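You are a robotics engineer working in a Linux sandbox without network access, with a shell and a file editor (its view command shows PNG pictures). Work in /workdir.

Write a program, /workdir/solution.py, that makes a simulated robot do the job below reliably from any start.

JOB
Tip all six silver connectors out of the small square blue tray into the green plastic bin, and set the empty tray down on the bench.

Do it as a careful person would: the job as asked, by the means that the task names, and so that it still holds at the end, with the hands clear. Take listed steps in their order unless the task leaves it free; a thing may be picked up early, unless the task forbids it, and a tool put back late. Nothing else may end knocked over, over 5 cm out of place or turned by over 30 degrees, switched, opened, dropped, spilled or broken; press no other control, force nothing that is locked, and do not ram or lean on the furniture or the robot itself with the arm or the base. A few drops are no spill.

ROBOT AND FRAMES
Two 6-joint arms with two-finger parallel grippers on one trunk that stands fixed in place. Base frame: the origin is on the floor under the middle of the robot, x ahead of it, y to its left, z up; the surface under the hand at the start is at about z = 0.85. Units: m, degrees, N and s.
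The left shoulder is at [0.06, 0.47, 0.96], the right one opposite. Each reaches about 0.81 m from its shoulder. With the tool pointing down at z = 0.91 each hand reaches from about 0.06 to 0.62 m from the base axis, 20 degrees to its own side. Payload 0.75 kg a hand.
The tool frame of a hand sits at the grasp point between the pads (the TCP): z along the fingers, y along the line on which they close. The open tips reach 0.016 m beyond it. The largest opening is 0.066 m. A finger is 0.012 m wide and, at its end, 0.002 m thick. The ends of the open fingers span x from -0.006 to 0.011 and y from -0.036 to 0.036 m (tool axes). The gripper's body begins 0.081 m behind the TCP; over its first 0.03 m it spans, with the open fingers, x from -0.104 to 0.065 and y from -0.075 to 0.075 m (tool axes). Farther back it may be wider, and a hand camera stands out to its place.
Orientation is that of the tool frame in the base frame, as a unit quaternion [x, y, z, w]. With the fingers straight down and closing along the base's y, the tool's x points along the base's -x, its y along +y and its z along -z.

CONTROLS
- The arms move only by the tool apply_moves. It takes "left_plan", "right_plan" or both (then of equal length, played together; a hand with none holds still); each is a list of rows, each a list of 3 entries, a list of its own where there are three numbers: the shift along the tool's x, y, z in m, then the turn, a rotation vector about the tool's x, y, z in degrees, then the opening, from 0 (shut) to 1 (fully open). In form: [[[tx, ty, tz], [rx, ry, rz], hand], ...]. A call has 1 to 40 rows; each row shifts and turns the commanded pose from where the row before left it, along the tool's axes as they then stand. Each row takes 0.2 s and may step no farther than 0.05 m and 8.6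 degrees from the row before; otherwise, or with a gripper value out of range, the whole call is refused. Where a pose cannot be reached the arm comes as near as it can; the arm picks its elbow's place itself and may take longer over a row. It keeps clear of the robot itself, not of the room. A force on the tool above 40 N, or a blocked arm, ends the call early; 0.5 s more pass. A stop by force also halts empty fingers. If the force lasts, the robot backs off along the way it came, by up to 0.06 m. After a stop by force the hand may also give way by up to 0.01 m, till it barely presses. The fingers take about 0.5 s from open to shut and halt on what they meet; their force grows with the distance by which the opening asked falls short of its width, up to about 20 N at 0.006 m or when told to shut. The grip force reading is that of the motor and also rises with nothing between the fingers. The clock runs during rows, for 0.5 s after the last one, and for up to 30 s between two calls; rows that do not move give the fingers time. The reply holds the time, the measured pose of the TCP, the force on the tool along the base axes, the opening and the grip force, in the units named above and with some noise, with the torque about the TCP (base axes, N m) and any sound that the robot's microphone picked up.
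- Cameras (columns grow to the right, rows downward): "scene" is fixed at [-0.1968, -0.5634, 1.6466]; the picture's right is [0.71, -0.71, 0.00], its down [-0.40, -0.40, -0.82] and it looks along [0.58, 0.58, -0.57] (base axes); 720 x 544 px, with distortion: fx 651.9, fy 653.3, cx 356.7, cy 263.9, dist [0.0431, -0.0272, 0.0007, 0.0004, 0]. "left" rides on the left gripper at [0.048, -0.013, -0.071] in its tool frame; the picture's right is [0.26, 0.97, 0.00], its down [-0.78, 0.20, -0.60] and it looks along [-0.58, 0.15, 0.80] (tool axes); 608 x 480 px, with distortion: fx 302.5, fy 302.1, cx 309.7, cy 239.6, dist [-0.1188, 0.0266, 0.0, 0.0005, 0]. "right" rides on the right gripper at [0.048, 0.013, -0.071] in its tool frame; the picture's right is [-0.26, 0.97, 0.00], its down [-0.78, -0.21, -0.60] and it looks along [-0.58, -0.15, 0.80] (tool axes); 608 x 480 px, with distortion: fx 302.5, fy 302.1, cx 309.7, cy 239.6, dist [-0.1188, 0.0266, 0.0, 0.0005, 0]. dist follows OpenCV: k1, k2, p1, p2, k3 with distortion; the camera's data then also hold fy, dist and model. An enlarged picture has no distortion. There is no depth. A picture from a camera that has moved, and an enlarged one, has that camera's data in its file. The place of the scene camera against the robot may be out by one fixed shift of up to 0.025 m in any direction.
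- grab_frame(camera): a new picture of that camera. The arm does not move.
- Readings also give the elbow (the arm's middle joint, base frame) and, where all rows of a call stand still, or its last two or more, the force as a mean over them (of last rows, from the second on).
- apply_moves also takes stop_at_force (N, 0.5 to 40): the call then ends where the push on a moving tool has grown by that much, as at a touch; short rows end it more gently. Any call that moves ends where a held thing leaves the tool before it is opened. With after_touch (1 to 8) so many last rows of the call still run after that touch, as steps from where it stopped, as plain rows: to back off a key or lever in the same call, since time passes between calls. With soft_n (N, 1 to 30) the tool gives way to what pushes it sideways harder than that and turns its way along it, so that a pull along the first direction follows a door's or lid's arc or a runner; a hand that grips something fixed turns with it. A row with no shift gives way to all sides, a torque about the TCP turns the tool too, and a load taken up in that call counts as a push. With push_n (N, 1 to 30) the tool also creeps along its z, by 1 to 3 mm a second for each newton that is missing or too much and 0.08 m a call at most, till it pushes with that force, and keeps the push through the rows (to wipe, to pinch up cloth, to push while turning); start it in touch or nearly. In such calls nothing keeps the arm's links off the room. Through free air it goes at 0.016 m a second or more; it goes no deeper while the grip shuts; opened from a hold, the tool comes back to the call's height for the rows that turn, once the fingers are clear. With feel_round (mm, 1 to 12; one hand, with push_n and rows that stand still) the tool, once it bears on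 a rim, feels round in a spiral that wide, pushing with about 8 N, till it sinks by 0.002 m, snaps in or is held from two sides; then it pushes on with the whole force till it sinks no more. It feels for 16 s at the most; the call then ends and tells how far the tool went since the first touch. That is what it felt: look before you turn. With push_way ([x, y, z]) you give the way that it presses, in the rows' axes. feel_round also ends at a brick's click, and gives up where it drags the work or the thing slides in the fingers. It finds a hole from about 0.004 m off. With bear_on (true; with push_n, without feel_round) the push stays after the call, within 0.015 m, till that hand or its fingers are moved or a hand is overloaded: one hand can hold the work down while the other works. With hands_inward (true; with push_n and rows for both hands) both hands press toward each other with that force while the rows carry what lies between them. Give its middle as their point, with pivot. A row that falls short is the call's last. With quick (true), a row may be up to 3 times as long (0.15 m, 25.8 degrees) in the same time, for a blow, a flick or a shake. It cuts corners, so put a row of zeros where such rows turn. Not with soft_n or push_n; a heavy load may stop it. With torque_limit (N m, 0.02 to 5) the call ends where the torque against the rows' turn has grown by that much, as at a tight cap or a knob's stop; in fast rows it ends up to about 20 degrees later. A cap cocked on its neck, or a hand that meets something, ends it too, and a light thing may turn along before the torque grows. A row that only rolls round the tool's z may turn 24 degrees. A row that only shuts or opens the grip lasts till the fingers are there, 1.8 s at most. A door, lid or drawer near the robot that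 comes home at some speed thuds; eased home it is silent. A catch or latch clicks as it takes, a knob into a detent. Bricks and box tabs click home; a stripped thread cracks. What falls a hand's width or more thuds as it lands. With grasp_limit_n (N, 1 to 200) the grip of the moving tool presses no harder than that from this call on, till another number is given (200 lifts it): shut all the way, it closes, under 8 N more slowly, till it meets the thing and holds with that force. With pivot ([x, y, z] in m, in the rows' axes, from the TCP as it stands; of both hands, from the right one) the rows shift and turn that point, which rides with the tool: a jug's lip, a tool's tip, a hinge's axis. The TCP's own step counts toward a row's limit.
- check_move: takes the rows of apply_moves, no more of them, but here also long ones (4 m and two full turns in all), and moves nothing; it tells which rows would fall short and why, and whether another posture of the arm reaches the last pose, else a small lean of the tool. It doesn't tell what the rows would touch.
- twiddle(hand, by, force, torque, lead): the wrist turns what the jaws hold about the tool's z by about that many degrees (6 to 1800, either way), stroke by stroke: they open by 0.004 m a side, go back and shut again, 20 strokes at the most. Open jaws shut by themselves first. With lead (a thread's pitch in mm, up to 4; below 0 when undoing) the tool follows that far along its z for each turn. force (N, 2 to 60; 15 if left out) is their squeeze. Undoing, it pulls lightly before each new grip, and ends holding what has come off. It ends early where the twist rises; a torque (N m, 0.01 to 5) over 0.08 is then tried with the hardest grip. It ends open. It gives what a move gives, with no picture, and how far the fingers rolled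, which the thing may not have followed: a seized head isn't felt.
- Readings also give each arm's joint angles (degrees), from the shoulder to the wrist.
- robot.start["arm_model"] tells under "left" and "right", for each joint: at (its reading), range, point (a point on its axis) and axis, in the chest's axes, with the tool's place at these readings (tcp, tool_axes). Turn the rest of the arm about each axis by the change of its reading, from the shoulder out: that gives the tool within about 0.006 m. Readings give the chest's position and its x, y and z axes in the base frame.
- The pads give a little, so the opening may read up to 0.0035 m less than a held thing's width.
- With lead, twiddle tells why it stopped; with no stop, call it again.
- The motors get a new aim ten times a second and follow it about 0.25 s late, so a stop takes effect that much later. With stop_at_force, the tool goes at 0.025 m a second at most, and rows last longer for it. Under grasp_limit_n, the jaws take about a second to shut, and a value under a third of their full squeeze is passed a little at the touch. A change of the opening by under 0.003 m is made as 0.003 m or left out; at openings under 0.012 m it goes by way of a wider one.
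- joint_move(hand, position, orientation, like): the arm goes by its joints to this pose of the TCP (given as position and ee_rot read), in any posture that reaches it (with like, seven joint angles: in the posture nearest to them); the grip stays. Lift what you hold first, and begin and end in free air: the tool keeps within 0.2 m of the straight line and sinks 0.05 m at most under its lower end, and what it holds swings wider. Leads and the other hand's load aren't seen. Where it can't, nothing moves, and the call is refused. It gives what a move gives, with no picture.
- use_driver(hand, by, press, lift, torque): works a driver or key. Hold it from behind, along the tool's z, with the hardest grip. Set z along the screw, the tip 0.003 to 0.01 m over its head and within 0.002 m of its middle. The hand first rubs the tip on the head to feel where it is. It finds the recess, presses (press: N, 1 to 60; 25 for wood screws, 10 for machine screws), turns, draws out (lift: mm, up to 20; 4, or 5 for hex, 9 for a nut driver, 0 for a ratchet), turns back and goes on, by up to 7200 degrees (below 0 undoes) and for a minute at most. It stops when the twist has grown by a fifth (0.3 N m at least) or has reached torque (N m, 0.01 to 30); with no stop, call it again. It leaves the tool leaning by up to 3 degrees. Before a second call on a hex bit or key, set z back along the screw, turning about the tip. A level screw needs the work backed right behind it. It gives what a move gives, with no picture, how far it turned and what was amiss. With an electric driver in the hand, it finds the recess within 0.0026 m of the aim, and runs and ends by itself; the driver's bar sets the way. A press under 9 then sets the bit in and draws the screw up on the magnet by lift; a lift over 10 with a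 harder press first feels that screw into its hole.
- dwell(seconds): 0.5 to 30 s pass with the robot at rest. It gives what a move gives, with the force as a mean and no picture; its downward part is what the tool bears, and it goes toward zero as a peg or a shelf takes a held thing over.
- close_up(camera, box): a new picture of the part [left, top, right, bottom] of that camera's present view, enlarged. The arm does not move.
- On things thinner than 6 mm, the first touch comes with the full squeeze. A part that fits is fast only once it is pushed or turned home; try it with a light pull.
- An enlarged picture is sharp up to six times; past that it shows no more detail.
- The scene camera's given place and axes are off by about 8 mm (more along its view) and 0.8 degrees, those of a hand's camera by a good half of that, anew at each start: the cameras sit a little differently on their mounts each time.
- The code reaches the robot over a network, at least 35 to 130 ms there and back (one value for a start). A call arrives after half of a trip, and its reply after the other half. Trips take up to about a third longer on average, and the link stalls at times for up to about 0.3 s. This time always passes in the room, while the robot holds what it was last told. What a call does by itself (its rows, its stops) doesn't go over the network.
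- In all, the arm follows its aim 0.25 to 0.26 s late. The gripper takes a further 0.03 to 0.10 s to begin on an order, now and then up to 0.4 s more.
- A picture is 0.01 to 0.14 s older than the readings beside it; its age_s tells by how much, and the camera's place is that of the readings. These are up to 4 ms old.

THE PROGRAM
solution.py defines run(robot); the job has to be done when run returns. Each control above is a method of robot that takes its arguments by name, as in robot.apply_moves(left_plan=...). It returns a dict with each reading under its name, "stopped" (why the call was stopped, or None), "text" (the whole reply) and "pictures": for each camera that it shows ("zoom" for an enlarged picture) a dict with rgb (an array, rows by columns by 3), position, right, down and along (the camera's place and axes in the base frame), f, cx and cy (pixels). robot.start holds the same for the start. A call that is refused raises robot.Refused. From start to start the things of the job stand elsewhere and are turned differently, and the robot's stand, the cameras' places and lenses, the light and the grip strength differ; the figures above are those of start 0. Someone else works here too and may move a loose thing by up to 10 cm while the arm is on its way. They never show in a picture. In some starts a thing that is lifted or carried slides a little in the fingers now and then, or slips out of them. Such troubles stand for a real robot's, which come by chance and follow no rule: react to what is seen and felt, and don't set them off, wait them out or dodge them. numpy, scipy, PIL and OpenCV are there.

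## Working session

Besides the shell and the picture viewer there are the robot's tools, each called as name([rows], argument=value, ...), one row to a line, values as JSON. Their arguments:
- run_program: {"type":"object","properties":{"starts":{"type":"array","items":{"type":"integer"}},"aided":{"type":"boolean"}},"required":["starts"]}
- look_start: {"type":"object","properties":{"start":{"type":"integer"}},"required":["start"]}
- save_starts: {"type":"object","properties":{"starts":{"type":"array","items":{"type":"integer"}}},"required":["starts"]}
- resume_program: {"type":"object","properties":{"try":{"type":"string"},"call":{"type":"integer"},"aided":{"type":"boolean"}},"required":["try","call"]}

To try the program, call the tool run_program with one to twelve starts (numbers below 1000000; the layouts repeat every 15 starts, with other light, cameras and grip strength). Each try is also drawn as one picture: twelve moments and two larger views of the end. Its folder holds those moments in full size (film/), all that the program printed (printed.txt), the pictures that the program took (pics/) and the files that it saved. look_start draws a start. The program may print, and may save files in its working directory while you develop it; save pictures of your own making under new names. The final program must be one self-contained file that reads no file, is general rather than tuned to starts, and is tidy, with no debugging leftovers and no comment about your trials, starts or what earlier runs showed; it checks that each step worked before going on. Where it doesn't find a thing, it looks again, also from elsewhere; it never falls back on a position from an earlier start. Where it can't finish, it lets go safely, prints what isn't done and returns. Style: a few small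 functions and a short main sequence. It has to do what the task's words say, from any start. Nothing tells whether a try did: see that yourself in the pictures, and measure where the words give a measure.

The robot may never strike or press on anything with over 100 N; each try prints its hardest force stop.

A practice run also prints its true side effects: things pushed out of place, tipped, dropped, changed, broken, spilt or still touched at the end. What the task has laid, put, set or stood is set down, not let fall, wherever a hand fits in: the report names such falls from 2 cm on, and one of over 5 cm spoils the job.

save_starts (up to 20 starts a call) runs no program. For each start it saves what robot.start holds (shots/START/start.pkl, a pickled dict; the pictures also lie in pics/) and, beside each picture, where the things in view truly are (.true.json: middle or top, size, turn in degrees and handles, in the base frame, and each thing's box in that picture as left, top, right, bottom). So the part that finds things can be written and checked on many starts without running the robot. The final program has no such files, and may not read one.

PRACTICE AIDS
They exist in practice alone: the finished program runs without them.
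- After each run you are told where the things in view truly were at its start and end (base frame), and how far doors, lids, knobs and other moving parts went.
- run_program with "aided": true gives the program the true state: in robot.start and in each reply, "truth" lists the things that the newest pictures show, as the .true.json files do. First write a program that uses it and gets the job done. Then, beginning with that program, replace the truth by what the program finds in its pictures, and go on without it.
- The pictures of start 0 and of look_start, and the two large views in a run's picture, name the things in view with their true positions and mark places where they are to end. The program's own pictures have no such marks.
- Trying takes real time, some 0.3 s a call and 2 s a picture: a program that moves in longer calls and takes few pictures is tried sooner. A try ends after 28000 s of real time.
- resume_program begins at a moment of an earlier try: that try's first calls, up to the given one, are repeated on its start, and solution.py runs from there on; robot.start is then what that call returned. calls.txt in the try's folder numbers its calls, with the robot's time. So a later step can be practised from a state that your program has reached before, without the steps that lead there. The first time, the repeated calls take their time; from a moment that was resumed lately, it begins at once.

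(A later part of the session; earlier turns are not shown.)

View /tmp/m.png

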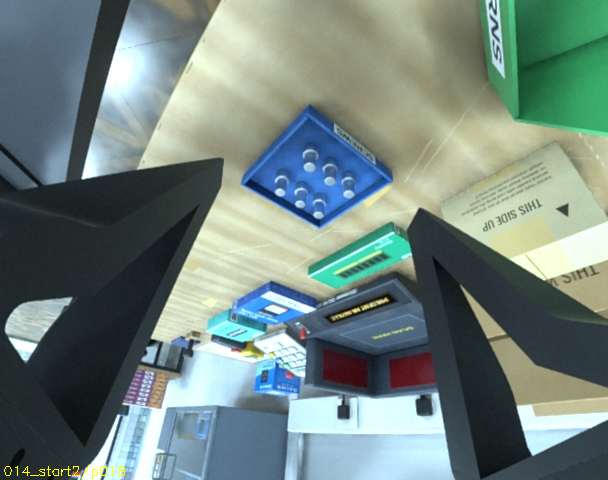

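run_program(starts=[40,41,42,43,44,45,46,47,48,49,50,51], aided=true)

```text
start 40: the program ran to its end; ended at 83 s after 54 calls; force stops 0; side effects: none; picture: runs/015_start40/film.png
truly, at the start (base frame, m): screws tray middle [0.4, -0.15, 0.858], turned -180.0 degrees; returns bin middle [0.387, 0.109, 0.905], turned 90.0 degrees; camera connector middle [0.425, -0.128, 0.867], turned -180.0 degrees; camera connector middle [0.4, -0.128, 0.867], turned -180.0 degrees; camera connector middle [0.375, -0.128, 0.867], turned -180.0 degrees; camera connector middle [0.425, -0.172, 0.867], turned -180.0 degrees; camera connector middle [0.4, -0.172, 0.867], turned -180.0 degrees; camera connector middle [0.375, -0.172, 0.867], turned -180.0 degrees; charger box middle [0.565, 0.395, 0.91], turned -86.0 degrees; solid state drive box middle [0.557, -0.455, 0.861], turned 0.0 degrees; mouse box middle [0.57, 0.545, 0.875], turned 0.0 degrees; hub box middle [0.565, -0.615, 0.865], turned -90.0 degrees; scan station power switch middle [0.643, -0.465, 0.892], turned to 50.0 degrees (shut 0.0, open 50.0)
truly, at the end (base frame, m): screws tray middle [0.396, -0.15, 0.858], turned -178.0 degrees; returns bin middle [0.387, 0.109, 0.905], turned 90.0 degrees; camera connector middle [0.421, 0.113, 0.867], turned -5.0 degrees; camera connector middle [0.422, 0.095, 0.86], turned -70.0 degrees; camera connector middle [0.325, 0.142, 0.867], turned -62.0 degrees; camera connector middle [0.393, 0.103, 0.86], turned -19.0 degrees; camera connector middle [0.386, 0.18, 0.86], turned -74.0 degrees; camera connector middle [0.468, 0.08, 0.86], turned 92.0 degrees; charger box middle [0.565, 0.395, 0.91], turned -86.0 degrees; solid state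 drive box middle [0.557, -0.455, 0.861], turned 0.0 degrees; mouse box middle [0.57, 0.545, 0.875], turned 0.0 degrees; hub box middle [0.565, -0.615, 0.865], turned -90.0 degrees; scan station power switch middle [0.643, -0.465, 0.892], turned to 50.0 degrees (shut 0.0, open 50.0)
truly, parts that move: scan station power switch turns from 0 (shut) to 50 (open) degrees: 50 at the start, 50 to 50 on the way, 50 at the end; parcel scale power switch turns from 0 (shut) to 50 (open) degrees: 50 at the start, 50 to 50 on the way, 50 at the end; order carton first long flap turns from 0 (shut) to 105 (open) degrees: 100.6 at the start, 100.6 to 100.6 on the way, 100.6 at the end; order carton second end flap turns from 0 (shut) to 105 (open) degrees: 109.5 at the start, 109.5 to 109.5 on the way, 109.5 at the end; order carton first end flap turns from 0 (shut) to 105 (open) degrees: 109.6 at the start, 109.6 to 109.6 on the way, 109.6 at the end; parcel scale tare key slides from 0 (shut) to 4 (open) mm: -0 at the start, -0 to -0 on the way, -0 at the end
Looking again: stopped in row 6 (right hand): the held thing left the tool; the commanded pose is now the measured one
Done

start 41: the program ran to its end; ended at 63 s after 39 calls; force stops 0; side effects: none; picture: runs/015_start41/film.png
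truly, at the start (base frame, m): screws tray middle [0.4, -0.15, 0.858], turned -180.0 degrees; returns bin middle [0.395, 0.073, 0.905], turned 88.0 degrees; camera connector middle [0.425, -0.128, 0.867], turned -180.0 degrees; camera connector middle [0.4, -0.128, 0.867], turned -180.0 degrees; camera connector middle [0.375, -0.128, 0.867], turned -180.0 degrees; camera connector middle [0.425, -0.172, 0.867], turned -180.0 degrees; camera connector middle [0.4, -0.172, 0.867], turned -180.0 degrees; camera connector middle [0.375, -0.172, 0.867], turned -180.0 degrees; charger box middle [0.565, 0.395, 0.91], turned -86.0 degrees; solid state drive box middle [0.557, -0.455, 0.861], turned 0.0 degrees; mouse box middle [0.57, 0.545, 0.875], turned 0.0 degrees; hub box middle [0.565, -0.615, 0.865], turned -90.0 degrees; battery box middle [0.565, 0.285, 0.877], turned -96.0 degrees; scan station power switch middle [0.643, -0.465, 0.892], turned to 50.0 degrees (shut 0.0, open 50.0)
truly, at the end (base frame, m): screws tray middle [0.405, -0.146, 0.858], turned -179.0 degrees; returns bin middle [0.395, 0.073, 0.905], turned 88.0 degrees; camera connector middle [0.478, 0.088, 0.86], turned -55.0 degrees; camera connector middle [0.409, 0.078, 0.86], turned -49.0 degrees; camera connector middle [0.341, 0.038, 0.86], turned 119.0 degrees; camera connector middle [0.451, 0.087, 0.86], turned 5.0 degrees; camera connector middle [0.451, 0.119, 0.86], turned 66.0 degrees; camera connector middle [0.44, 0.047, 0.86], turned 112.0 degrees; charger box middle [0.565, 0.395, 0.91], turned -86.0 degrees; solid state drive box middle [0.557, -0.455, 0.861], turned 0.0 degrees; hub box middle [0.565, -0.615, 0.865], turned -90.0 degrees; battery box middle [0.565, 0.285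, 0.877], turned -96.0 degrees; scan station power switch middle [0.643, -0.465, 0.892], turned to 50.0 degrees (shut 0.0, open 50.0)
truly, parts that move: scan station power switch turns from 0 (shut) to 50 (open) degrees: 50 at the start, 50 to 50 on the way, 50 at the end; parcel scale power switch turns from 0 (shut) to 50 (open) degrees: 50 at the start, 50 to 50 on the way, 50 at the end; order carton first long flap turns from 0 (shut) to 105 (open) degrees: 100.6 at the start, 100.6 to 100.6 on the way, 100.6 at the end; order carton second end flap turns from 0 (shut) to 105 (open) degrees: 109.5 at the start, 109.5 to 109.5 on the way, 109.5 at the end; order carton first end flap turns from 0 (shut) to 105 (open) degrees: 109.6 at the start, 109.6 to 109.6 on the way, 109.6 at the end; parcel scale tare key slides from 0 (shut) to 4 (open) mm: -0 at the start, -0 to -0 on the way, -0 at the end
Done

start 42: the program ran to its end; ended at 85 s after 54 calls; force stops 0; side effects: none; picture: runs/015_start42/film.png
truly, at the start (base frame, m): screws tray middle [0.35, -0.1, 0.858], turned -180.0 degrees; returns bin middle [0.289, 0.197, 0.905], turned 12.0 degrees; camera connector middle [0.375, -0.078, 0.867], turned -180.0 degrees; camera connector middle [0.35, -0.078, 0.867], turned -180.0 degrees; camera connector middle [0.325, -0.078, 0.867], turned -180.0 degrees; camera connector middle [0.375, -0.122, 0.867], turned -180.0 degrees; camera connector middle [0.35, -0.122, 0.867], turned -180.0 degrees; camera connector middle [0.325, -0.122, 0.867], turned -180.0 degrees; charger box middle [0.515, 0.445, 0.91], turned -86.0 degrees; solid state drive box middle [0.507, -0.405, 0.861], turned 0.0 degrees; hub box middle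 [0.515, -0.565, 0.865], turned -90.0 degrees; battery box middle [0.515, 0.335, 0.877], turned -96.0 degrees; mouse box middle [0.52, 0.595, 0.875], turned 0.0 degrees; scan station power switch middle [0.593, -0.415, 0.892], turned to 50.0 degrees (shut 0.0, open 50.0); label printer power switch middle [0.636, 0.497, 0.901], turned to 50.0 degrees (shut 0.0, open 50.0); memory stick box middle [0.508, 0.225, 0.858], turned 0.0 degrees
truly, at the end (base frame, m): screws tray middle [0.351, -0.117, 0.858], turned -179.0 degrees; returns bin middle [0.288, 0.197, 0.905], turned 12.0 degrees; camera connector middle [0.349, 0.208, 0.86], turned -126.0 degrees; camera connector middle [0.244, 0.209, 0.86], turned -45.0 degrees; camera connector middle [0.243, 0.183, 0.86], turned 87.0 degrees; camera connector middle [0.297, 0.214, 0.86], turned 107.0 degrees; camera connector middle [0.367, 0.136, 0.86], turned 72.0 degrees; camera connector middle [0.324, 0.132, 0.86], turned -99.0 degrees; solid state drive box middle [0.507, -0.405, 0.861], turned 0.0 degrees; hub box middle [0.515, -0.565, 0.865], turned -90.0 degrees; battery box middle [0.515, 0.335, 0.877], turned -96.0 degrees; mouse box middle [0.52, 0.595, 0.875], turned 0.0 degrees; scan station power switch middle [0.593, -0.415, 0.892], turned to 50.0 degrees (shut 0.0, open 50.0); memory stick box middle [0.508, 0.225, 0.858], turned 0.0 degrees; stock terminal 0 key middle [0.631, -0.559, 0.883], slid to -0.0 (shut 0.0, open 0.004); parcel scale tare key middle [0.593, 0.27, 0.887], slid to -0.0 (shut 0.0, open 0.004)
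truly, parts that move: scan station power switch turns from 0 (shut) to 50 (open) degrees: 50 at the start, 50 to 50 on the way, 50 at the end; label printer power switch turns from 0 (shut) to 50 (open) degrees: 50 at the start, 50 to 50 on the way, 50 at the end; stock terminal 0 key slides from 0 (shut) to 4 (open) mm: -0 at the start, -0 to -0 on the way, -0 at the end; stock terminal 1 key slides from 0 (shut) to 4 (open) mm: -0 at the start, -0 to -0 on the way, -0 at the end; order carton first long flap turns from 0 (shut) to 105 (open) degrees: 100.6 at the start, 100.6 to 100.6 on the way, 100.6 at the end; order carton second end flap turns from 0 (shut) to 105 (open) degrees: 109.5 at the start, 109.5 to 109.5 on the way, 109.5 at the end; order carton first end flap turns from 0 (shut) to 105 (open) degrees: 109.6 at the start, 109.6 to 109.6 on the way, 109.6 at the end; parcel scale power switch turns from 0 (shut) to 50 (open) degrees: 50 at the start, 50 to 50 on the way, 50 at the end
Looking again: stopped in row 8 (right hand): the held thing left the tool; the commanded pose is now the measured one
Done

start 43: the program ran to its end; ended at 69 s after 40 calls; force stops 1, the hardest at 40 N; side effects: none; picture: runs/015_start43/film.png
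truly, at the start (base frame, m): screws tray middle [0.4, -0.1, 0.858], turned -180.0 degrees; returns bin middle [0.335, 0.198, 0.905], turned -170.0 degrees; camera connector middle [0.425, -0.078, 0.867], turned -180.0 degrees; camera connector middle [0.4, -0.078, 0.867], turned -180.0 degrees; camera connector middle [0.375, -0.078, 0.867], turned -180.0 degrees; camera connector middle [0.425, -0.122, 0.867], turned -180.0 degrees; camera connector middle [0.4, -0.122, 0.867], turned -180.0 degrees; camera connector middle [0.375, -0.122, 0.867], turned -180.0 degrees; charger box middle [0.565, 0.445, 0.91], turned -86.0 degrees; solid state drive box middle [0.557, -0.405, 0.861], turned 0.0 degrees; hub box middle [0.565, -0.565, 0.865], turned -90.0 degrees; battery box middle [0.565, 0.335, 0.877], turned -96.0 degrees; mouse box middle [0.57, 0.595, 0.875], turned 0.0 degrees; scan station power switch middle [0.643, -0.415, 0.892], turned to 50.0 degrees (shut 0.0, open 50.0)
truly, at the end (base frame, m): screws tray middle [0.407, -0.094, 0.858], turned 180.0 degrees; returns bin middle [0.335, 0.198, 0.905], turned -170.0 degrees; camera connector middle [0.277, 0.126, 0.86], turned -135.0 degrees; camera connector middle [0.299, 0.247, 0.86], turned -50.0 degrees; camera connector middle [0.297, 0.174, 0.86], turned 152.0 degrees; camera connector middle [0.3, 0.229, 0.867], turned 91.0 degrees; camera connector middle [0.287, 0.217, 0.86], turned 47.0 degrees; camera connector middle [0.312, 0.107, 0.86], turned 18.0 degrees; charger box middle [0.565, 0.445, 0.91], turned -86.0 degrees; solid state drive box middle [0.557, -0.405, 0.861], turned 0.0 degrees; hub box middle [0.565, -0.565, 0.865], turned -90.0 degrees; battery box middle [0.565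, 0.335, 0.877], turned -96.0 degrees; mouse box middle [0.57, 0.595, 0.875], turned 0.0 degrees; scan station power switch middle [0.643, -0.415, 0.892], turned to 50.0 degrees (shut 0.0, open 50.0); packed stamp middle [0.535, -0.765, 0.883], turned -90.0 degrees
truly, parts that move: scan station power switch turns from 0 (shut) to 50 (open) degrees: 50 at the start, 50 to 50 on the way, 50 at the end; parcel scale power switch turns from 0 (shut) to 50 (open) degrees: 50 at the start, 50 to 50 on the way, 50 at the end; order carton first long flap turns from 0 (shut) to 105 (open) degrees: 100.6 at the start, 100.6 to 100.6 on the way, 100.6 at the end; order carton second end flap turns from 0 (shut) to 105 (open) degrees: 109.5 at the start, 109.5 to 109.5 on the way, 109.5 at the end; parcel scale tare key slides from 0 (shut) to 4 (open) mm: -0 at the start, -0 to -0 on the way, -0 at the end; order carton first end flap turns from 0 (shut) to 105 (open) degrees: 109.6 at the start, 109.6 to 109.6 on the way, 109.6 at the end
Looking again: stopped in row 24 (right hand): the force on the tool passed its limit at 40 N (the readings are from after the stop); the commanded pose is now the measured one
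Done

start 44: the program ran to its end; ended at 85 s after 54 calls; force stops 0; side effects: none; picture: runs/015_start44/film.png
truly, at the start (base frame, m): screws tray middle [0.45, -0.1, 0.858], turned -180.0 degrees; returns bin middle [0.429, 0.093, 0.905], turned 114.0 degrees; camera connector middle [0.475, -0.078, 0.867], turned -180.0 degrees; camera connector middle [0.45, -0.078, 0.867], turned -180.0 degrees; camera connector middle [0.425, -0.078, 0.867], turned -180.0 degrees; camera connector middle [0.475, -0.122, 0.867], turned -180.0 degrees; camera connector middle [0.45, -0.122, 0.867], turned -180.0 degrees; camera connector middle [0.425, -0.122, 0.867], turned -180.0 degrees; charger box middle [0.615, 0.445, 0.91], turned -86.0 degrees; solid state drive box middle [0.607, -0.405, 0.861], turned 0.0 degrees; hub box middle [0.615, -0.565, 0.865], turned -90.0 degrees; battery box middle [0.615, 0.335, 0.877], turned -96.0 degrees; mouse box middle [0.62, 0.595, 0.875], turned 0.0 degrees
truly, at the end (base frame, m): screws tray middle [0.453, -0.11, 0.858], turned -177.0 degrees; returns bin middle [0.428, 0.093, 0.905], turned 114.0 degrees; camera connector middle [0.411, 0.067, 0.86], turned -129.0 degrees; camera connector middle [0.434, 0.095, 0.86], turned -115.0 degrees; camera connector middle [0.505, 0.119, 0.86], turned 124.0 degrees; camera connector middle [0.448, 0.038, 0.86], turned -16.0 degrees; camera connector middle [0.321, 0.115, 0.865], turned -147.0 degrees; camera connector middle [0.335, 0.112, 0.86], turned -29.0 degrees; charger box middle [0.615, 0.445, 0.91], turned -86.0 degrees; solid state drive box middle [0.607, -0.405, 0.861], turned 0.0 degrees; hub box middle [0.615, -0.565, 0.865],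 turned -90.0 degrees; battery box middle [0.615, 0.335, 0.877], turned -96.0 degrees; mouse box middle [0.62, 0.595, 0.875], turned 0.0 degrees
truly, parts that move: order carton first long flap turns from 0 (shut) to 105 (open) degrees: 100.6 at the start, 100.6 to 100.6 on the way, 100.6 at the end; scan station power switch turns from 0 (shut) to 50 (open) degrees: 50 at the start, 50 to 50 on the way, 50 at the end; order carton second end flap turns from 0 (shut) to 105 (open) degrees: 109.5 at the start, 109.5 to 109.5 on the way, 109.5 at the end; order carton first end flap turns from 0 (shut) to 105 (open) degrees: 109.6 at the start, 109.6 to 109.6 on the way, 109.6 at the end; parcel scale tare key slides from 0 (shut) to 4 (open) mm: -0 at the start, -0 to -0 on the way, -0 at the end; parcel scale power switch turns from 0 (shut) to 50 (open) degrees: 50 at the start, 50 to 50 on the way, 50 at the end
Looking again: stopped in row 7 (right hand): the held thing left the tool; the commanded pose is now the measured one
Done

start 45: the program ran to its end; ended at 65 s after 39 calls; force stops 0; side effects: none; picture: runs/015_start45/film.png
truly, at the start (base frame, m): screws tray middle [0.35, -0.1, 0.858], turned -180.0 degrees; returns bin middle [0.295, 0.132, 0.905], turned -40.0 degrees; camera connector middle [0.375, -0.078, 0.867], turned -180.0 degrees; camera connector middle [0.35, -0.078, 0.867], turned -180.0 degrees; camera connector middle [0.325, -0.078, 0.867], turned -180.0 degrees; camera connector middle [0.375, -0.122, 0.867], turned -180.0 degrees; camera connector middle [0.35, -0.122, 0.867], turned -180.0 degrees; camera connector middle [0.325, -0.122, 0.867], turned -180.0 degrees; charger box middle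 [0.515, 0.445, 0.91], turned -86.0 degrees; solid state drive box middle [0.507, -0.405, 0.861], turned 0.0 degrees; hub box middle [0.515, -0.565, 0.865], turned -90.0 degrees; mouse box middle [0.52, 0.595, 0.875], turned 0.0 degrees; battery box middle [0.515, 0.335, 0.877], turned -96.0 degrees; scan station power switch middle [0.593, -0.415, 0.892], turned to 50.0 degrees (shut 0.0, open 50.0); label printer power switch middle [0.636, 0.497, 0.901], turned to 50.0 degrees (shut 0.0, open 50.0); stock terminal 0 key middle [0.631, -0.559, 0.883], slid to -0.0 (shut 0.0, open 0.004)
truly, at the end (base frame, m): screws tray middle [0.35, -0.096, 0.858], turned -179.0 degrees; returns bin middle [0.294, 0.132, 0.905], turned -41.0 degrees; camera connector middle [0.261, 0.12, 0.86], turned 2.0 degrees; camera connector middle [0.278, 0.071, 0.86], turned -89.0 degrees; camera connector middle [0.291, 0.025, 0.86], turned -137.0 degrees; camera connector middle [0.363, 0.167, 0.86], turned -87.0 degrees; camera connector middle [0.232, 0.152, 0.86], turned -122.0 degrees; camera connector middle [0.207, 0.124, 0.86], turned -171.0 degrees; charger box middle [0.515, 0.445, 0.91], turned -86.0 degrees; solid state drive box middle [0.507, -0.405, 0.861], turned 0.0 degrees; hub box middle [0.515, -0.565, 0.865], turned -90.0 degrees; battery box middle [0.515, 0.335, 0.877], turned -96.0 degrees; mouse box middle [0.52, 0.595, 0.875], turned 0.0 degrees; scan station power switch middle [0.593, -0.415, 0.892], turned to 50.0 degrees (shut 0.0, open 50.0); label printer power switch middle [0.636, 0.497, 0.901], turned to 50.0 degrees (shut 0.0, open 50.0); memory stick box middle [0.508, 0.225, 0.858], turned 0.0 degrees
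truly, parts that move: scan station power switch turns from 0 (shut) to 50 (open) degrees: 50 at the start, 50 to 50 on the way, 50 at the end; label printer power switch turns from 0 (shut) to 50 (open) degrees: 50 at the start, 50 to 50 on the way, 50 at the end; stock terminal 0 key slides from 0 (shut) to 4 (open) mm: -0 at the start, -0 to -0 on the way, -0 at the end; stock terminal 1 key slides from 0 (shut) to 4 (open) mm: -0 at the start, -0 to -0 on the way, -0 at the end; order carton first long flap turns from 0 (shut) to 105 (open) degrees: 100.6 at the start, 100.6 to 100.6 on the way, 100.6 at the end; order carton second end flap turns from 0 (shut) to 105 (open) degrees: 109.5 at the start, 109.5 to 109.5 on the way, 109.5 at the end; parcel scale power switch turns from 0 (shut) to 50 (open) degrees: 50 at the start, 50 to 50 on the way, 50 at the end; parcel scale tare key slides from 0 (shut) to 4 (open) mm: -0 at the start, -0 to -0 on the way, -0 at the end
Done

start 46: the program ran to its end; ended at 67 s after 39 calls; force stops 0; side effects: none; picture: runs/015_start46/film.png
truly, at the start (base frame, m): screws tray middle [0.35, -0.05, 0.858], turned -180.0 degrees; returns bin middle [0.293, 0.222, 0.905], turned 144.0 degrees; camera connector middle [0.375, -0.028, 0.867], turned -180.0 degrees; camera connector middle [0.35, -0.028, 0.867], turned -180.0 degrees; camera connector middle [0.325, -0.028, 0.867], turned -180.0 degrees; camera connector middle [0.375, -0.072, 0.867], turned -180.0 degrees; camera connector middle [0.35, -0.072, 0.867], turned -180.0 degrees; camera connector middle [0.325, -0.072, 0.867], turned -180.0 degrees; hub box middle [0.515, -0.515, 0.865], turned -90.0 degrees; solid state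 drive box middle [0.507, -0.355, 0.861], turned 0.0 degrees; scan station power switch middle [0.593, -0.365, 0.892], turned to 50.0 degrees (shut 0.0, open 50.0); packed stamp middle [0.485, -0.715, 0.883], turned -90.0 degrees; adapter box middle [0.515, 0.075, 0.899], turned 0.0 degrees; memory stick box middle [0.508, 0.275, 0.858], turned 0.0 degrees; stock terminal 0 key middle [0.631, -0.509, 0.883], slid to -0.0 (shut 0.0, open 0.004); hand scanner scan key middle [0.592, -0.654, 0.883], slid to -0.0 (shut 0.0, open 0.004)
truly, at the end (base frame, m): screws tray middle [0.364, -0.046, 0.858], turned -179.0 degrees; returns bin middle [0.293, 0.222, 0.905], turned 144.0 degrees; camera connector middle [0.291, 0.174, 0.866], turned 83.0 degrees; camera connector middle [0.363, 0.237, 0.86], turned 51.0 degrees; camera connector middle [0.3, 0.253, 0.86], turned 171.0 degrees; camera connector middle [0.373, 0.248, 0.867], turned -107.0 degrees; camera connector middle [0.232, 0.245, 0.867], turned -39.0 degrees; camera connector middle [0.274, 0.169, 0.86], turned -172.0 degrees; hub box middle [0.515, -0.515, 0.865], turned -90.0 degrees; solid state drive box middle [0.507, -0.355, 0.861], turned 0.0 degrees; scan station power switch middle [0.593, -0.365, 0.892], turned to 50.0 degrees (shut 0.0, open 50.0); packed stamp middle [0.485, -0.715, 0.883], turned -90.0 degrees; adapter box middle [0.515, 0.075, 0.899], turned 0.0 degrees; stock terminal 0 key middle [0.631, -0.509, 0.883], slid to -0.0 (shut 0.0, open 0.004); memory stick box middle [0.508, 0.275, 0.858], turned 0.0 degrees; hand scanner scan key middle [0.592, -0.654, 0.883], slid to -0.0 (shut 0.0, open 0.004)
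truly, parts that move: scan station power switch turns from 0 (shut) to 50 (open) degrees: 50 at the start, 50 to 50 on the way, 50 at the end; stock terminal 0 key slides from 0 (shut) to 4 (open) mm: -0 at the start, -0 to -0 on the way, -0 at the end; hand scanner scan key slides from 0 (shut) to 4 (open) mm: -0 at the start, -0 to -0 on the way, -0 at the end; stock terminal 1 key slides from 0 (shut) to 4 (open) mm: -0 at the start, -0 to -0 on the way, -0 at the end; stock terminal 2 key slides from 0 (shut) to 4 (open) mm: -0 at the start, -0 to -0 on the way, -0 at the end; order carton first long flap turns from 0 (shut) to 105 (open) degrees: 100.6 at the start, 100.6 to 100.6 on the way, 100.6 at the end; order carton second end flap turns from 0 (shut) to 105 (open) degrees: 109.5 at the start, 109.5 to 109.5 on the way, 109.5 at the end; order carton first end flap turns from 0 (shut) to 105 (open) degrees: 109.6 at the start, 109.6 to 109.6 on the way, 109.6 at the end
Done

start 47: the program ran to its end; ended at 71 s after 43 calls; force stops 0; side effects: none; picture: runs/015_start47/film.png
truly, at the start (base frame, m): screws tray middle [0.4, -0.15, 0.858], turned -180.0 degrees; returns bin middle [0.39, 0.14, 0.905], turned -20.0 degrees; camera connector middle [0.425, -0.128, 0.867], turned -180.0 degrees; camera connector middle [0.4, -0.128, 0.867], turned -180.0 degrees; camera connector middle [0.375, -0.128, 0.867], turned -180.0 degrees; camera connector middle [0.425, -0.172, 0.867], turned -180.0 degrees; camera connector middle [0.4, -0.172, 0.867], turned -180.0 degrees; camera connector middle [0.375, -0.172, 0.867], turned -180.0 degrees; charger box middle [0.565, 0.395, 0.91], turned -86.0 degrees; solid state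 drive box middle [0.557, -0.455, 0.861], turned 0.0 degrees; mouse box middle [0.57, 0.545, 0.875], turned 0.0 degrees; hub box middle [0.565, -0.615, 0.865], turned -90.0 degrees; battery box middle [0.565, 0.285, 0.877], turned -96.0 degrees; scan station power switch middle [0.643, -0.465, 0.892], turned to 50.0 degrees (shut 0.0, open 50.0)
truly, at the end (base frame, m): screws tray middle [0.4, -0.15, 0.858], turned -180.0 degrees; returns bin middle [0.389, 0.14, 0.905], turned -20.0 degrees; camera connector middle [0.382, 0.207, 0.86], turned 0.0 degrees; camera connector middle [0.36, 0.154, 0.86], turned -82.0 degrees; camera connector middle [0.379, 0.084, 0.86], turned 102.0 degrees; camera connector middle [0.388, 0.165, 0.86], turned 23.0 degrees; camera connector middle [0.41, 0.2, 0.86], turned -135.0 degrees; camera connector middle [0.34, 0.125, 0.86], turned 88.0 degrees; charger box middle [0.565, 0.395, 0.91], turned -86.0 degrees; solid state drive box middle [0.557, -0.455, 0.861], turned 0.0 degrees; mouse box middle [0.57, 0.545, 0.875], turned 0.0 degrees; hub box middle [0.565, -0.615, 0.865], turned -90.0 degrees; battery box middle [0.565, 0.285, 0.877], turned -96.0 degrees; scan station power switch middle [0.643, -0.465, 0.892], turned to 50.0 degrees (shut 0.0, open 50.0)
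truly, parts that move: scan station power switch turns from 0 (shut) to 50 (open) degrees: 50 at the start, 50 to 50 on the way, 50 at the end; parcel scale tare key slides from 0 (shut) to 4 (open) mm: -0 at the start, -0 to -0 on the way, -0 at the end; stock terminal 0 key slides from 0 (shut) to 4 (open) mm: -0 at the start, -0 to -0 on the way, -0 at the end; stock terminal 1 key slides from 0 (shut) to 4 (open) mm: -0 at the start, -0 to -0 on the way, -0 at the end; stock terminal 2 key slides from 0 (shut) to 4 (open) mm: -0 at the start, -0 to -0 on the way, -0 at the end; stock terminal 3 key slides from 0 (shut) to 4 (open) mm: -0 at the start, -0 to -0 on the way, -0 at the end; stock terminal 4 key slides from 0 (shut) to 4 (open) mm: -0 at the start, -0 to -0 on the way, -0 at the end; stock terminal 5 key slides from 0 (shut) to 4 (open) mm: -0 at the start, -0 to -0 on the way, -0 at the end
Done

start 48: the program ran to its end; ended at 69 s after 40 calls; force stops 1, the hardest at 40 N; side effects: none; picture: runs/015_start48/film.png
truly, at the start (base frame, m): screws tray middle [0.4, -0.05, 0.858], turned -180.0 degrees; returns bin middle [0.398, 0.166, 0.905], turned 179.0 degrees; camera connector middle [0.425, -0.028, 0.867], turned -180.0 degrees; camera connector middle [0.4, -0.028, 0.867], turned -180.0 degrees; camera connector middle [0.375, -0.028, 0.867], turned -180.0 degrees; camera connector middle [0.425, -0.072, 0.867], turned -180.0 degrees; camera connector middle [0.4, -0.072, 0.867], turned -180.0 degrees; camera connector middle [0.375, -0.072, 0.867], turned -180.0 degrees; charger box middle [0.565, 0.495, 0.91], turned -86.0 degrees; battery box middle [0.565, 0.385, 0.877], turned -96.0 degrees; hub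 box middle [0.565, -0.515, 0.865], turned -90.0 degrees; solid state drive box middle [0.557, -0.355, 0.861], turned 0.0 degrees; mouse box middle [0.57, 0.645, 0.875], turned 0.0 degrees; packed stamp middle [0.535, -0.715, 0.883], turned -90.0 degrees; memory stick box middle [0.558, 0.275, 0.858], turned 0.0 degrees; scan station power switch middle [0.643, -0.365, 0.892], turned to 50.0 degrees (shut 0.0, open 50.0)
truly, at the end (base frame, m): screws tray middle [0.403, -0.045, 0.858], turned -180.0 degrees; returns bin middle [0.397, 0.166, 0.905], turned 179.0 degrees; camera connector middle [0.445, 0.178, 0.86], turned -30.0 degrees; camera connector middle [0.342, 0.163, 0.86], turned -30.0 degrees; camera connector middle [0.359, 0.164, 0.867], turned -5.0 degrees; camera connector middle [0.33, 0.188, 0.866], turned -107.0 degrees; camera connector middle [0.34, 0.132, 0.86], turned -117.0 degrees; camera connector middle [0.331, 0.2, 0.86], turned 98.0 degrees; charger box middle [0.565, 0.495, 0.91], turned -86.0 degrees; hub box middle [0.565, -0.515, 0.865], turned -90.0 degrees; battery box middle [0.565, 0.385, 0.877], turned -96.0 degrees; solid state drive box middle [0.557, -0.355, 0.861], turned 0.0 degrees; mouse box middle [0.57, 0.645, 0.875], turned 0.0 degrees; packed stamp middle [0.535, -0.715, 0.883], turned -90.0 degrees; memory stick box middle [0.558, 0.275, 0.858], turned 0.0 degrees; scan station power switch middle [0.643, -0.365, 0.892], turned to 50.0 degrees (shut 0.0, open 50.0)
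truly, parts that move: scan station power switch turns from 0 (shut) to 50 (open) degrees: 50 at the start, 50 to 50 on the way, 50 at the end; order carton first long flap turns from 0 (shut) to 105 (open) degrees: 100.6 at the start, 100.6 to 100.6 on the way, 100.6 at the end; parcel scale power switch turns from 0 (shut) to 50 (open) degrees: 50 at the start, 50 to 50 on the way, 50 at the end; order carton second end flap turns from 0 (shut) to 105 (open) degrees: 109.5 at the start, 109.5 to 109.5 on the way, 109.5 at the end; parcel scale tare key slides from 0 (shut) to 4 (open) mm: -0 at the start, -0 to -0 on the way, -0 at the end; order carton first end flap turns from 0 (shut) to 105 (open) degrees: 109.6 at the start, 109.6 to 109.6 on the way, 109.6 at the end
Looking again: stopped in row 24 (right hand): the force on the tool passed its limit at 40 N (the readings are from after the stop); the commanded pose is now the measured one
Done

start 49: the program ran to its end; ended at 101 s after 68 calls; force stops 0; side effects: none; picture: runs/015_start49/film.png
truly, at the start (base frame, m): screws tray middle [0.55, -0.25, 0.858], turned -180.0 degrees; returns bin middle [0.483, 0.092, 0.905], turned 89.0 degrees; camera connector middle [0.575, -0.228, 0.867], turned -180.0 degrees; camera connector middle [0.55, -0.228, 0.867], turned -180.0 degrees; camera connector middle [0.525, -0.228, 0.867], turned -180.0 degrees; camera connector middle [0.575, -0.272, 0.867], turned -180.0 degrees; camera connector middle [0.55, -0.272, 0.867], turned -180.0 degrees; camera connector middle [0.525, -0.272, 0.867], turned -180.0 degrees
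truly, at the end (base frame, m): screws tray middle [0.551, -0.183, 0.858], turned -172.0 degrees; returns bin middle [0.483, 0.093, 0.905], turned 89.0 degrees; camera connector middle [0.485, 0.134, 0.86], turned -174.0 degrees; camera connector middle [0.512, 0.134, 0.86], turned 79.0 degrees; camera connector middle [0.514, 0.052, 0.867], turned 66.0 degrees; camera connector middle [0.409, 0.09, 0.86], turned -64.0 degrees; camera connector middle [0.413, 0.055, 0.86], turned -163.0 degrees; camera connector middle [0.401, 0.112, 0.86], turned 67.0 degrees
truly, parts that move: order carton first long flap turns from 0 (shut) to 105 (open) degrees: 100.6 at the start, 100.6 to 100.6 on the way, 100.6 at the end; scan station power switch turns from 0 (shut) to 50 (open) degrees: 50 at the start, 50 to 50 on the way, 50 at the end; order carton second end flap turns from 0 (shut) to 105 (open) degrees: 109.5 at the start, 109.5 to 109.5 on the way, 109.5 at the end; parcel scale power switch turns from 0 (shut) to 50 (open) degrees: 50 at the start, 50 to 50 on the way, 50 at the end; parcel scale tare key slides from 0 (shut) to 4 (open) mm: -0 at the start, -0 to -0 on the way, -0 at the end; order carton first end flap turns from 0 (shut) to 105 (open) degrees: 109.6 at the start, 109.6 to 109.6 on the way, 109.6 at the end
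Looking again: stopped in row 9 (right hand): the held thing left the tool; the commanded pose is now the measured one
Looking again: stopped in row 8 (right hand): the held thing left the tool; the commanded pose is now the measured one
Done

start 50: the program ran to its end; ended at 66 s after 39 calls; force stops 0; side effects: none; picture: runs/015_start50/film.png
truly, at the start (base frame, m): screws tray middle [0.4, -0.1, 0.858], turned -180.0 degrees; returns bin middle [0.362, 0.12, 0.905], turned 7.0 degrees; camera connector middle [0.425, -0.078, 0.867], turned -180.0 degrees; camera connector middle [0.4, -0.078, 0.867], turned -180.0 degrees; camera connector middle [0.375, -0.078, 0.867], turned -180.0 degrees; camera connector middle [0.425, -0.122, 0.867], turned -180.0 degrees; camera connector middle [0.4, -0.122, 0.867], turned -180.0 degrees; camera connector middle [0.375, -0.122, 0.867], turned -180.0 degrees; charger box middle [0.565, 0.445, 0.91], turned -86.0 degrees; solid state drive box middle [0.557, -0.405, 0.861], turned 0.0 degrees; hub box middle [0.565, -0.565, 0.865], turned -90.0 degrees; battery box middle [0.565, 0.335, 0.877], turned -96.0 degrees; mouse box middle [0.57, 0.595, 0.875], turned 0.0 degrees; scan station power switch middle [0.643, -0.415, 0.892], turned to 50.0 degrees (shut 0.0, open 50.0)
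truly, at the end (base frame, m): screws tray middle [0.406, -0.098, 0.858], turned -179.0 degrees; returns bin middle [0.363, 0.12, 0.905], turned 8.0 degrees; camera connector middle [0.427, 0.133, 0.86], turned 69.0 degrees; camera connector middle [0.422, 0.079, 0.86], turned 50.0 degrees; camera connector middle [0.404, 0.063, 0.86], turned -61.0 degrees; camera connector middle [0.334, 0.141, 0.86], turned -94.0 degrees; camera connector middle [0.284, 0.187, 0.86], turned 167.0 degrees; camera connector middle [0.372, 0.09, 0.86], turned 167.0 degrees; charger box middle [0.565, 0.445, 0.91], turned -86.0 degrees; solid state drive box middle [0.557, -0.405, 0.861], turned 0.0 degrees; hub box middle [0.565, -0.565, 0.865], turned -90.0 degrees; mouse box middle [0.57, 0.595, 0.875], turned 0.0 degrees; scan station power switch middle [0.643, -0.415, 0.892], turned to 50.0 degrees (shut 0.0, open 50.0)
truly, parts that move: scan station power switch turns from 0 (shut) to 50 (open) degrees: 50 at the start, 50 to 50 on the way, 50 at the end; order carton first long flap turns from 0 (shut) to 105 (open) degrees: 100.6 at the start, 100.6 to 100.6 on the way, 100.6 at the end; order carton second end flap turns from 0 (shut) to 105 (open) degrees: 109.5 at the start, 109.5 to 109.5 on the way, 109.5 at the end; order carton first end flap turns from 0 (shut) to 105 (open) degrees: 109.6 at the start, 109.6 to 109.6 on the way, 109.6 at the end; parcel scale power switch turns from 0 (shut) to 50 (open) degrees: 50 at the start, 50 to 50 on the way, 50 at the end; parcel scale tare key slides from 0 (shut) to 4 (open) mm: -0 at the start, -0 to -0 on the way, -0 at the end
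Done

start 51: the program ran to its end; ended at 65 s after 39 calls; force stops 0; side effects: none; picture: runs/015_start51/film.png
truly, at the start (base frame, m): screws tray middle [0.35, -0.15, 0.858], turned -180.0 degrees; returns bin middle [0.328, 0.168, 0.905], turned -34.0 degrees; camera connector middle [0.375, -0.128, 0.867], turned -180.0 degrees; camera connector middle [0.35, -0.128, 0.867], turned -180.0 degrees; camera connector middle [0.325, -0.128, 0.867], turned -180.0 degrees; camera connector middle [0.375, -0.172, 0.867], turned -180.0 degrees; camera connector middle [0.35, -0.172, 0.867], turned -180.0 degrees; camera connector middle [0.325, -0.172, 0.867], turned -180.0 degrees; charger box middle [0.515, 0.395, 0.91], turned -86.0 degrees; solid state drive box middle [0.507, -0.455, 0.861], turned 0.0 degrees; mouse box middle [0.52, 0.545, 0.875], turned 0.0 degrees; hub box middle [0.515, -0.615, 0.865], turned -90.0 degrees; scan station power switch middle [0.593, -0.465, 0.892], turned to 50.0 degrees (shut 0.0, open 50.0); battery box middle [0.515, 0.285, 0.877], turned -96.0 degrees; label printer power switch middle [0.636, 0.447, 0.901], turned to 50.0 degrees (shut 0.0, open 50.0); label printer return key middle [0.62, 0.57, 0.886], slid to -0.0 (shut 0.0, open 0.004)
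truly, at the end (base frame, m): screws tray middle [0.352, -0.145, 0.858], turned -179.0 degrees; returns bin middle [0.329, 0.168, 0.905], turned -34.0 degrees; camera connector middle [0.406, 0.168, 0.86], turned 144.0 degrees; camera connector middle [0.367, 0.161, 0.86], turned 69.0 degrees; camera connector middle [0.348, 0.102, 0.867], turned 100.0 degrees; camera connector middle [0.312, 0.25, 0.86], turned 139.0 degrees; camera connector middle [0.318, 0.155, 0.86], turned -35.0 degrees; camera connector middle [0.341, 0.076, 0.867], turned 155.0 degrees; charger box middle [0.515, 0.395, 0.91], turned -86.0 degrees; solid state drive box middle [0.507, -0.455, 0.861], turned 0.0 degrees; mouse box middle [0.52, 0.545, 0.875], turned 0.0 degrees; hub box middle [0.515, -0.615, 0.865], turned -90.0 degrees; scan station power switch middle [0.593, -0.465, 0.892], turned to 50.0 degrees (shut 0.0, open 50.0); battery box middle [0.515, 0.285, 0.877], turned -96.0 degrees; label printer power switch middle [0.636, 0.447, 0.901], turned to 50.0 degrees (shut 0.0, open 50.0); label printer return key middle [0.62, 0.57, 0.886], slid to -0.0 (shut 0.0, open 0.004)
truly, parts that move: scan station power switch turns from 0 (shut) to 50 (open) degrees: 50 at the start, 50 to 50 on the way, 50 at the end; label printer power switch turns from 0 (shut) to 50 (open) degrees: 50 at the start, 50 to 50 on the way, 50 at the end; label printer return key slides from 0 (shut) to 4 (open) mm: -0 at the start, -0 to -0 on the way, -0 at the end; order carton first long flap turns from 0 (shut) to 105 (open) degrees: 100.6 at the start, 100.6 to 100.6 on the way, 100.6 at the end; order carton second end flap turns from 0 (shut) to 105 (open) degrees: 109.5 at the start, 109.5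 to 109.5 on the way, 109.5 at the end; parcel scale power switch turns from 0 (shut) to 50 (open) degrees: 50 at the start, 50 to 50 on the way, 50 at the end; parcel scale tare key slides from 0 (shut) to 4 (open) mm: -0 at the start, -0 to -0 on the way, -0 at the end; order carton first end flap turns from 0 (shut) to 105 (open) degrees: 109.6 at the start, 109.6 to 109.6 on the way, 109.6 at the end
Done
```

```bash
cd /workdir; python dev/ev.py 015 | sed 's/| Looking.*//; s/STOP.\{20\}stopped in//g; s/(right hand).\{30,48\}//g' | cut -c1-260; for s in 43 48; do grep -E "^2[2-8] [0-9]" runs/015_start$s/log.txt | sed "s/, (' bin'.*//; s/stopped in.*one/STOP/" | cut -c1-170; done; echo; grep -E "^[0-9]+ [0-9]" runs/015_start49/log.txt | grep -E "find|carry|grip" | sed "s/, (' bin'.*//; s/stopped in.*one/STOP/; s/trail.* o / o /; s/F \[[^]]*\]//" | head -16; echo; sed "s/\[('tray.*//" runs/015_start47/log.txt | sed -n '1,16p' | cut -c1-140
```

```text
015_start40 in 6/6 | C [-13.6, -54., 23.9] [ 1 -1 8] dy 2 o 0.0022 STOP 19 20.8 r carry_to_bstopped in row 6 14.1, -55., 23.6] [ 0 1 10] dy 2 o 0.0022 held [-5. 4.7] e 0.45 f 0.96 tip [ 8.4 -48.3 9.3] count 7 eye [0.006 0.017 0.364] 
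015_start41 in 6/6 | C [-13.9, -54., 22.5] [ 1 -1 7] dy 3 o 0.002 held [-5.1 4.3] e 0.49 f 0.94 tip [ 9.9 -49.9 7.5] count 10 eye [0.011 0.003 0.384] | Done; 
015_start42 in 6/6 | C [-13.3, -55.6, 22.7] [ 2 -1 8] dy 2 o 0.0022 STOP 19 21.0 r carry_to_bstopped in row 8 12.7, -55.2, 22.8] [ 1 2 11] dy 2 o 0.0022 held [-7.3 -2.7] e 0.45 f 0.92 tip [ 7. -54.5 1.5] count 10 eye [-0.009 -0.01 0.37 ] 
015_start43 in 6/6 | C [-14.2, -55.4, 22.7] [-1 -1 6] dy 2 o 0.002 held [-4.1 4.1] e 0.59 f 0.95 tip [ 6.8 -50.2 8. ] STOP 26 40.8 r tip_out 24stopped in row 24 2 eye [0.011 0.005 0.364] 
015_start44 in 6/6 | C [-14.3, -55.4, 23.2] [ 0 -2 6] dy 0 o 0.002 STOP 19 21.9 r carry_to_bstopped in row 7 14., -56.9, 24.3] [ 1 0 11] dy 0 o 0.0022 held [-3.3 4.3] e 0.40 f 0.95 tip [ 7.4 -50. 9. ] count 9 eye [0.002 0.004 0.363] 
015_start45 in 6/6 | C [-13.9, -55.1, 23.4] [ 1 -2 8] dy 1 o 0.002 held [-5.7 2.1] e 0.53 f 0.94 tip [ 7. -49.6 7.8] count 25 eye [-0. -0.004 0.369] | Done; 
015_start46 in 6/6 | C [-15.1, -54.3, 24.5] [1 0 8] dy 0 o 0.002 held [-4.2 4. ] e 0.53 f 0.94 tip [ 7.7 -50.4 8.7] count 17 eye [0.005 0.004 0.367] | Done; 
015_start47 in 6/6 | C [-13.7, -55.5, 22.8] [0 0 8] dy -1 o 0.0021 held [-2.3 3.5] e 0.48 f 0.94 tip [ 6.3 -49.6 9.2] count 18 eye [-0.007 0.004 0.367] | Done; 
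015_start48 in 6/6 | C [-14.2, -56.4, 23.9] [ 0 -2 6] dy 2 o 0.0022 held [-5.8 1.4] e 0.47 f 0.95 tip [ 7.7 -50.3 5.9] STOP 26 41.1 r tip_out 24stopped in row 24  eye [-0.004 0.004 0.37 ] 
015_start49 in 6/6 | C [-12.9, -55.9, 23.5] [0 0 8] dy -1 o 0.0022 STOP 21 23.1 r carry_to_bstopped in row 9 12.7, -55.7, 23.4] [ 2 2 11] dy -2 o 0.0022 STOP 36 41.9 r carry_to_bstopped in row 8 13.2, -56.7, 22.2] [ 2 3 10] dy 0 o 0.0022 held [-5.8 2.1] e 0.46
015_start50 in 6/6 | C [-13.7, -56.1, 23.1] [ 2 -1 7] dy 0 o 0.0022 held [-3.3 3.4] e 0.58 f 0.95 tip [ 8.2 -50.4 7.3] count 8 eye [0.004 0.004 0.365] | Done; 
015_start51 in 6/6 | C [-15.8, -58.5, 22.2] [2 1 7] dy 3 o 0.0023 held [-2.2 7. ] e 0.38 f 0.97 tip [ 14.7 -52.6 7.6] count 17 eye [ 0.001 -0.016 0.366] | Done; 
22 25.3 r carry_to_bin 11 [0.4079, 0.1164, 1.0323] trail [  0  -3 -14] o 0.002 F [-13.9, -30.1, -9.9]   [('tray', [0.373, 0.154, 1.012], -138.0, 3)
24 33.9 r tip_out 39 [0.2757, 0.213, 1.0948] trail [  1   1 -15] o 0.0019 F [-3.5, -27.7, 1.3]  thud, thud [('tray', [0.321, 0.202, 1.061], -94.0, 119)
25 35.1 r grip 3 [0.2756, 0.2133, 1.0957] trail [  1   2 -14] o 0.0019 F [-3.6, -26.1, 0.7]   [('tray', [0.321, 0.203, 1.061], -94.0, 118)
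26 40.8 r tip_out 24 [0.4094, 0.1237, 1.0314] trail [  2   4 -35] o 0.002 F [4.5, 10.0, 3.2] STOP  [('tray', [0.374, 0.16, 1.012], -135.0, 5)
27 43.8 r set_down 12 [0.3977, -0.1465, 1.0367] trail [-2  5 -7] o 0.0019 F [7.9, 14.9, -0.8]   [('tray', [0.401, -0.095, 1.014], 180.0, 10)
22 25.7 r carry_to_bin 8 [0.4572, 0.0791, 1.0367] trail [-2 -3 -9] o 0.0022 F [-16.6, -26.9, -9.6]   [('tray', [0.424, 0.121, 1.014], -141.0, 3)
24 34.3 r tip_out 39 [0.3359, 0.1864, 1.0984] trail [  0   0 -11] o 0.0022 F [-5.4, -28.1, 1.8]  thud, thud, thud, thud [('tray', [0.369, 0.18, 1.058], -103.0, 120)
25 35.6 r grip 3 [0.3358, 0.1866, 1.0988] trail [  0   0 -11] o 0.0022 F [-5.8, -25.6, 1.1]   [('tray', [0.369, 0.18, 1.058], -103.0, 120)
26 41.1 r tip_out 24 [0.4626, 0.0879, 1.0461] trail [  3   6 -20] o 0.0022 F [-19.8, -31.2, -10.9] STOP  [('tray', [0.427, 0.125, 1.019], -136.0, 8)
27 43.7 r set_down 10 [0.4018, -0.1002, 1.0301] trail [  3   3 -14] o 0.0022 F [11.3, 17.0, -0.1]   [('tray', [0.404, -0.045, 1.014], 180.0, 3)

2 3.0 l find 10 [0.3755, 0.147, 1.1358]  o 0.066    [('tray', [0.55, -0.25, 0.858], -180.0, 0)
7 8.1 r find 9 [0.5191, -0.3025, 1.0397]  o 0.066    [('tray', [0.55, -0.25, 0.858], -180.0, 0)
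9 9.4 r find 2 [0.4979, -0.2477, 1.0361]  o 0.066    [('tray', [0.55, -0.25, 0.858], -180.0, 0)
20 20.3 r grip 3 [0.5529, -0.3075, 0.8702]  o 0.0022    [('tray', [0.551, -0.251, 0.858], 180.0, 0)
21 23.1 r carry_to_bin 10 [0.5524, -0.309, 0.9957]  o 0.0  STOP  [('tray', [0.551, -0.29, 0.858], 179.0, 0)
22 25.0 r grip 3 [0.5522, -0.3095, 0.9956]  o 0.018    [('tray', [0.551, -0.29, 0.858], 179.0, 0)
23 26.0 r find 2 [0.5517, -0.3091, 1.0243]  o 0.018    [('tray', [0.551, -0.29, 0.858], 179.0, 0)
24 28.4 r find 9 [0.4991, -0.2481, 1.0435]  o 0.0658    [('tray', [0.551, -0.29, 0.858], 179.0, 0)
35 39.3 r grip 3 [0.5523, -0.3486, 0.8704]  o 0.0022    [('tray', [0.551, -0.292, 0.858], 179.0, 0)
36 41.9 r carry_to_bin 10 [0.5513, -0.3496, 0.9823]  o 0.0  STOP  [('tray', [0.549, -0.318, 0.858], 180.0, 0)
37 43.4 r grip 3 [0.5513, -0.3497, 0.9822]  o 0.018    [('tray', [0.549, -0.318, 0.858], 180.0, 0)
38 44.4 r find 2 [0.5513, -0.3498, 1.0247]  o 0.018    [('tray', [0.549, -0.318, 0.858], 180.0, 0)
39 46.8 r find 9 [0.4973, -0.2834, 1.0429]  o 0.0655    [('tray', [0.549, -0.318, 0.858], 180.0, 0)
50 58.0 r grip 3 [0.5513, -0.3743, 0.8705]  o 0.0022    [('tray', [0.55, -0.318, 0.858], 180.0, 0)
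51 60.6 r carry_to_bin 10 [0.5507, -0.3729, 1.0288]  o 0.0022    [('tray', [0.55, -0.318, 1.015], 180.0, 2)
54 64.9 r carry_to_bin 16 [0.5337, 0.0079, 1.0434]  o 0.0022    [('tray', [0.507, 0.056, 1.024], -151.0, 4)

1 PIC scene likely_places 
     see bin [0.3599 0.1234 0.8494] yaw -18.2 lean [ 0.3 -0.7] e 0.91 f 0.99
2 3.0 l find 10 [0.287, 0.147, 1.1527] trail [-3  2 -3] o 0.0659 F [-12.8, 19.9, -18.4]   
3 PIC left find 
     see bin [0.3907 0.1492 0.8522] yaw -17.6 lean [-1.9 -0.4] e 0.96 f 0.98
4 5.0 l locate 5 [0.2014, 0.2673, 1.2011] trail [ 3 -4 -4] o 0.0659 F [6.4, -7.0, 13.3]   
5 PIC left locate 
     see bin [0.3911 0.1494 0.8548] yaw -17.8 lean [-1.4 -0.4] e 1.00 f 0.99
6 PIC scene likely_places 
     see tray [ 0.526  -0.5757  0.8494] yaw 1.3 lean [ 0.8 -0. ] e 1.00 f 0.79 tip [-232.5  102.5  313.1]
     see tray [ 0.378  -0.1812  0.8501] yaw 90.3 lean [0.2 0.1] e 0.81 f 0.90 tip [-290.5   87.4  296.6]
7 7.6 r find 7 [0.4971, -0.5434, 1.0398] trail [-2  0  0] o 0.0659 F [-19.7, 4.1, -10.0]   
8 PIC right find 
     see tray [ 0.5587 -0.4786  0.8585] yaw -1.7 lean [3.8 1.1] e 0.65 f 0.73 tip [-69.5 -65.9 166.2]
9 9.2 r find 3 [0.5265, -0.453, 1.0502] trail [ 1 -1  1] o 0.0659 F [-25.9, -1.2, -11.3]   
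10 PIC right find 
```

```bash
cd /workdir; sed -n '/^54 /,/^66 /p' runs/015_start49/log.txt | sed "s/, (' bin'.*//" | cut -c1-250
```

```text
54 64.9 r carry_to_bin 16 [0.5337, 0.0079, 1.0434] trail [-1  0 -3] o 0.0022 F [-16.3, -19.9, -8.4]   [('tray', [0.507, 0.056, 1.024], -151.0, 4)
55 PIC left moved [('tray', [0.507, 0.056, 1.024], -151.0, 4)
     see bin [0.488  0.1003 0.8464] yaw 90.5 lean [0.8 4.9] e 0.90 f 0.94
56 73.5 r tip_out 39 [0.4273, 0.1317, 1.1045] trail [-1  2 -5] o 0.002 F [-7.7, -20.2, 1.0]  thud, thud, thud, thud [('tray', [0.464, 0.116, 1.068], -109.0, 119)
57 74.8 r grip 3 [0.4271, 0.1318, 1.1048] trail [-1  2 -5] o 0.002 F [-6.8, -18.8, 0.7]   [('tray', [0.463, 0.116, 1.069], -109.0, 119)
58 80.2 r tip_out 24 [0.5353, 0.0123, 1.0407] trail [  1   4 -25] o 0.002 F [21.1, 23.5, 3.8]   [('tray', [0.51, 0.06, 1.01], -151.0, 12)
59 83.8 r set_down 16 [0.5485, -0.2815, 1.0412] trail [-3 93 -4] o 0.0 F [2.6, 2.1, 2.6] stopped in row 13 (right hand): the held thing left the tool; the commanded pose is now the measured one  [('tray', [0.551, -0.183, 0.858], -172.0, 0)
60 86.0 r find 8 [0.4964, -0.3078, 1.0435] trail [0 0 4] o 0.0658 F [-18.4, -6.7, -8.3]   [('tray', [0.551, -0.183, 0.858], -172.0, 0)
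61 PIC right find [('tray', [0.551, -0.183, 0.858], -172.0, 0)
     see tray [ 0.5511 -0.182   0.8496] yaw 7.4 lean [0.5 0.6] e 0.95 f 0.94 tip [ -80.6 -119.8  178.6]
     see tray [ 0.7    -0.5631  0.8507] yaw 1.3 lean [-0.3 -0.4] e 0.62 f 0.51 tip [-207.9  257.   177.7]
62 87.7 r find 4 [0.483, -0.1938, 1.043] trail [ 1 -1  3] o 0.0658 F [-19.8, -13.3, -11.5]   [('tray', [0.551, -0.183, 0.858], -172.0, 0)
63 PIC right find [('tray', [0.551, -0.183, 0.858], -172.0, 0)
     see tray [ 0.5537 -0.1842  0.8517] yaw 97.5 lean [0.5 1.6] e 1.00 f 0.99 tip [ -3.9  78.6 175. ]
     see tray [ 0.718  -0.5531  0.849 ] yaw 88.7 lean [0.9 1.9] e 0.66 f 0.63 tip [349.1 249.5 177.7]
64 90.9 r withdraw 11 [0.3053, -0.4712, 1.1566] trail [ 5 -1 -2] o 0.0658 F [7.9, 0.2, 4.0]   [('tray', [0.551, -0.183, 0.858], -172.0, 0)
65 96.2 l check_bin 23 [0.472, 0.1119, 1.1279] trail [ 0 -4 -9] o 0.066 F [-19.5, 17.3, -16.1]   [('tray', [0.551, -0.183, 0.858], -172.0, 0)
66 PIC left check_bin [('tray', [0.551, -0.183, 0.858], -172.0, 0)
```

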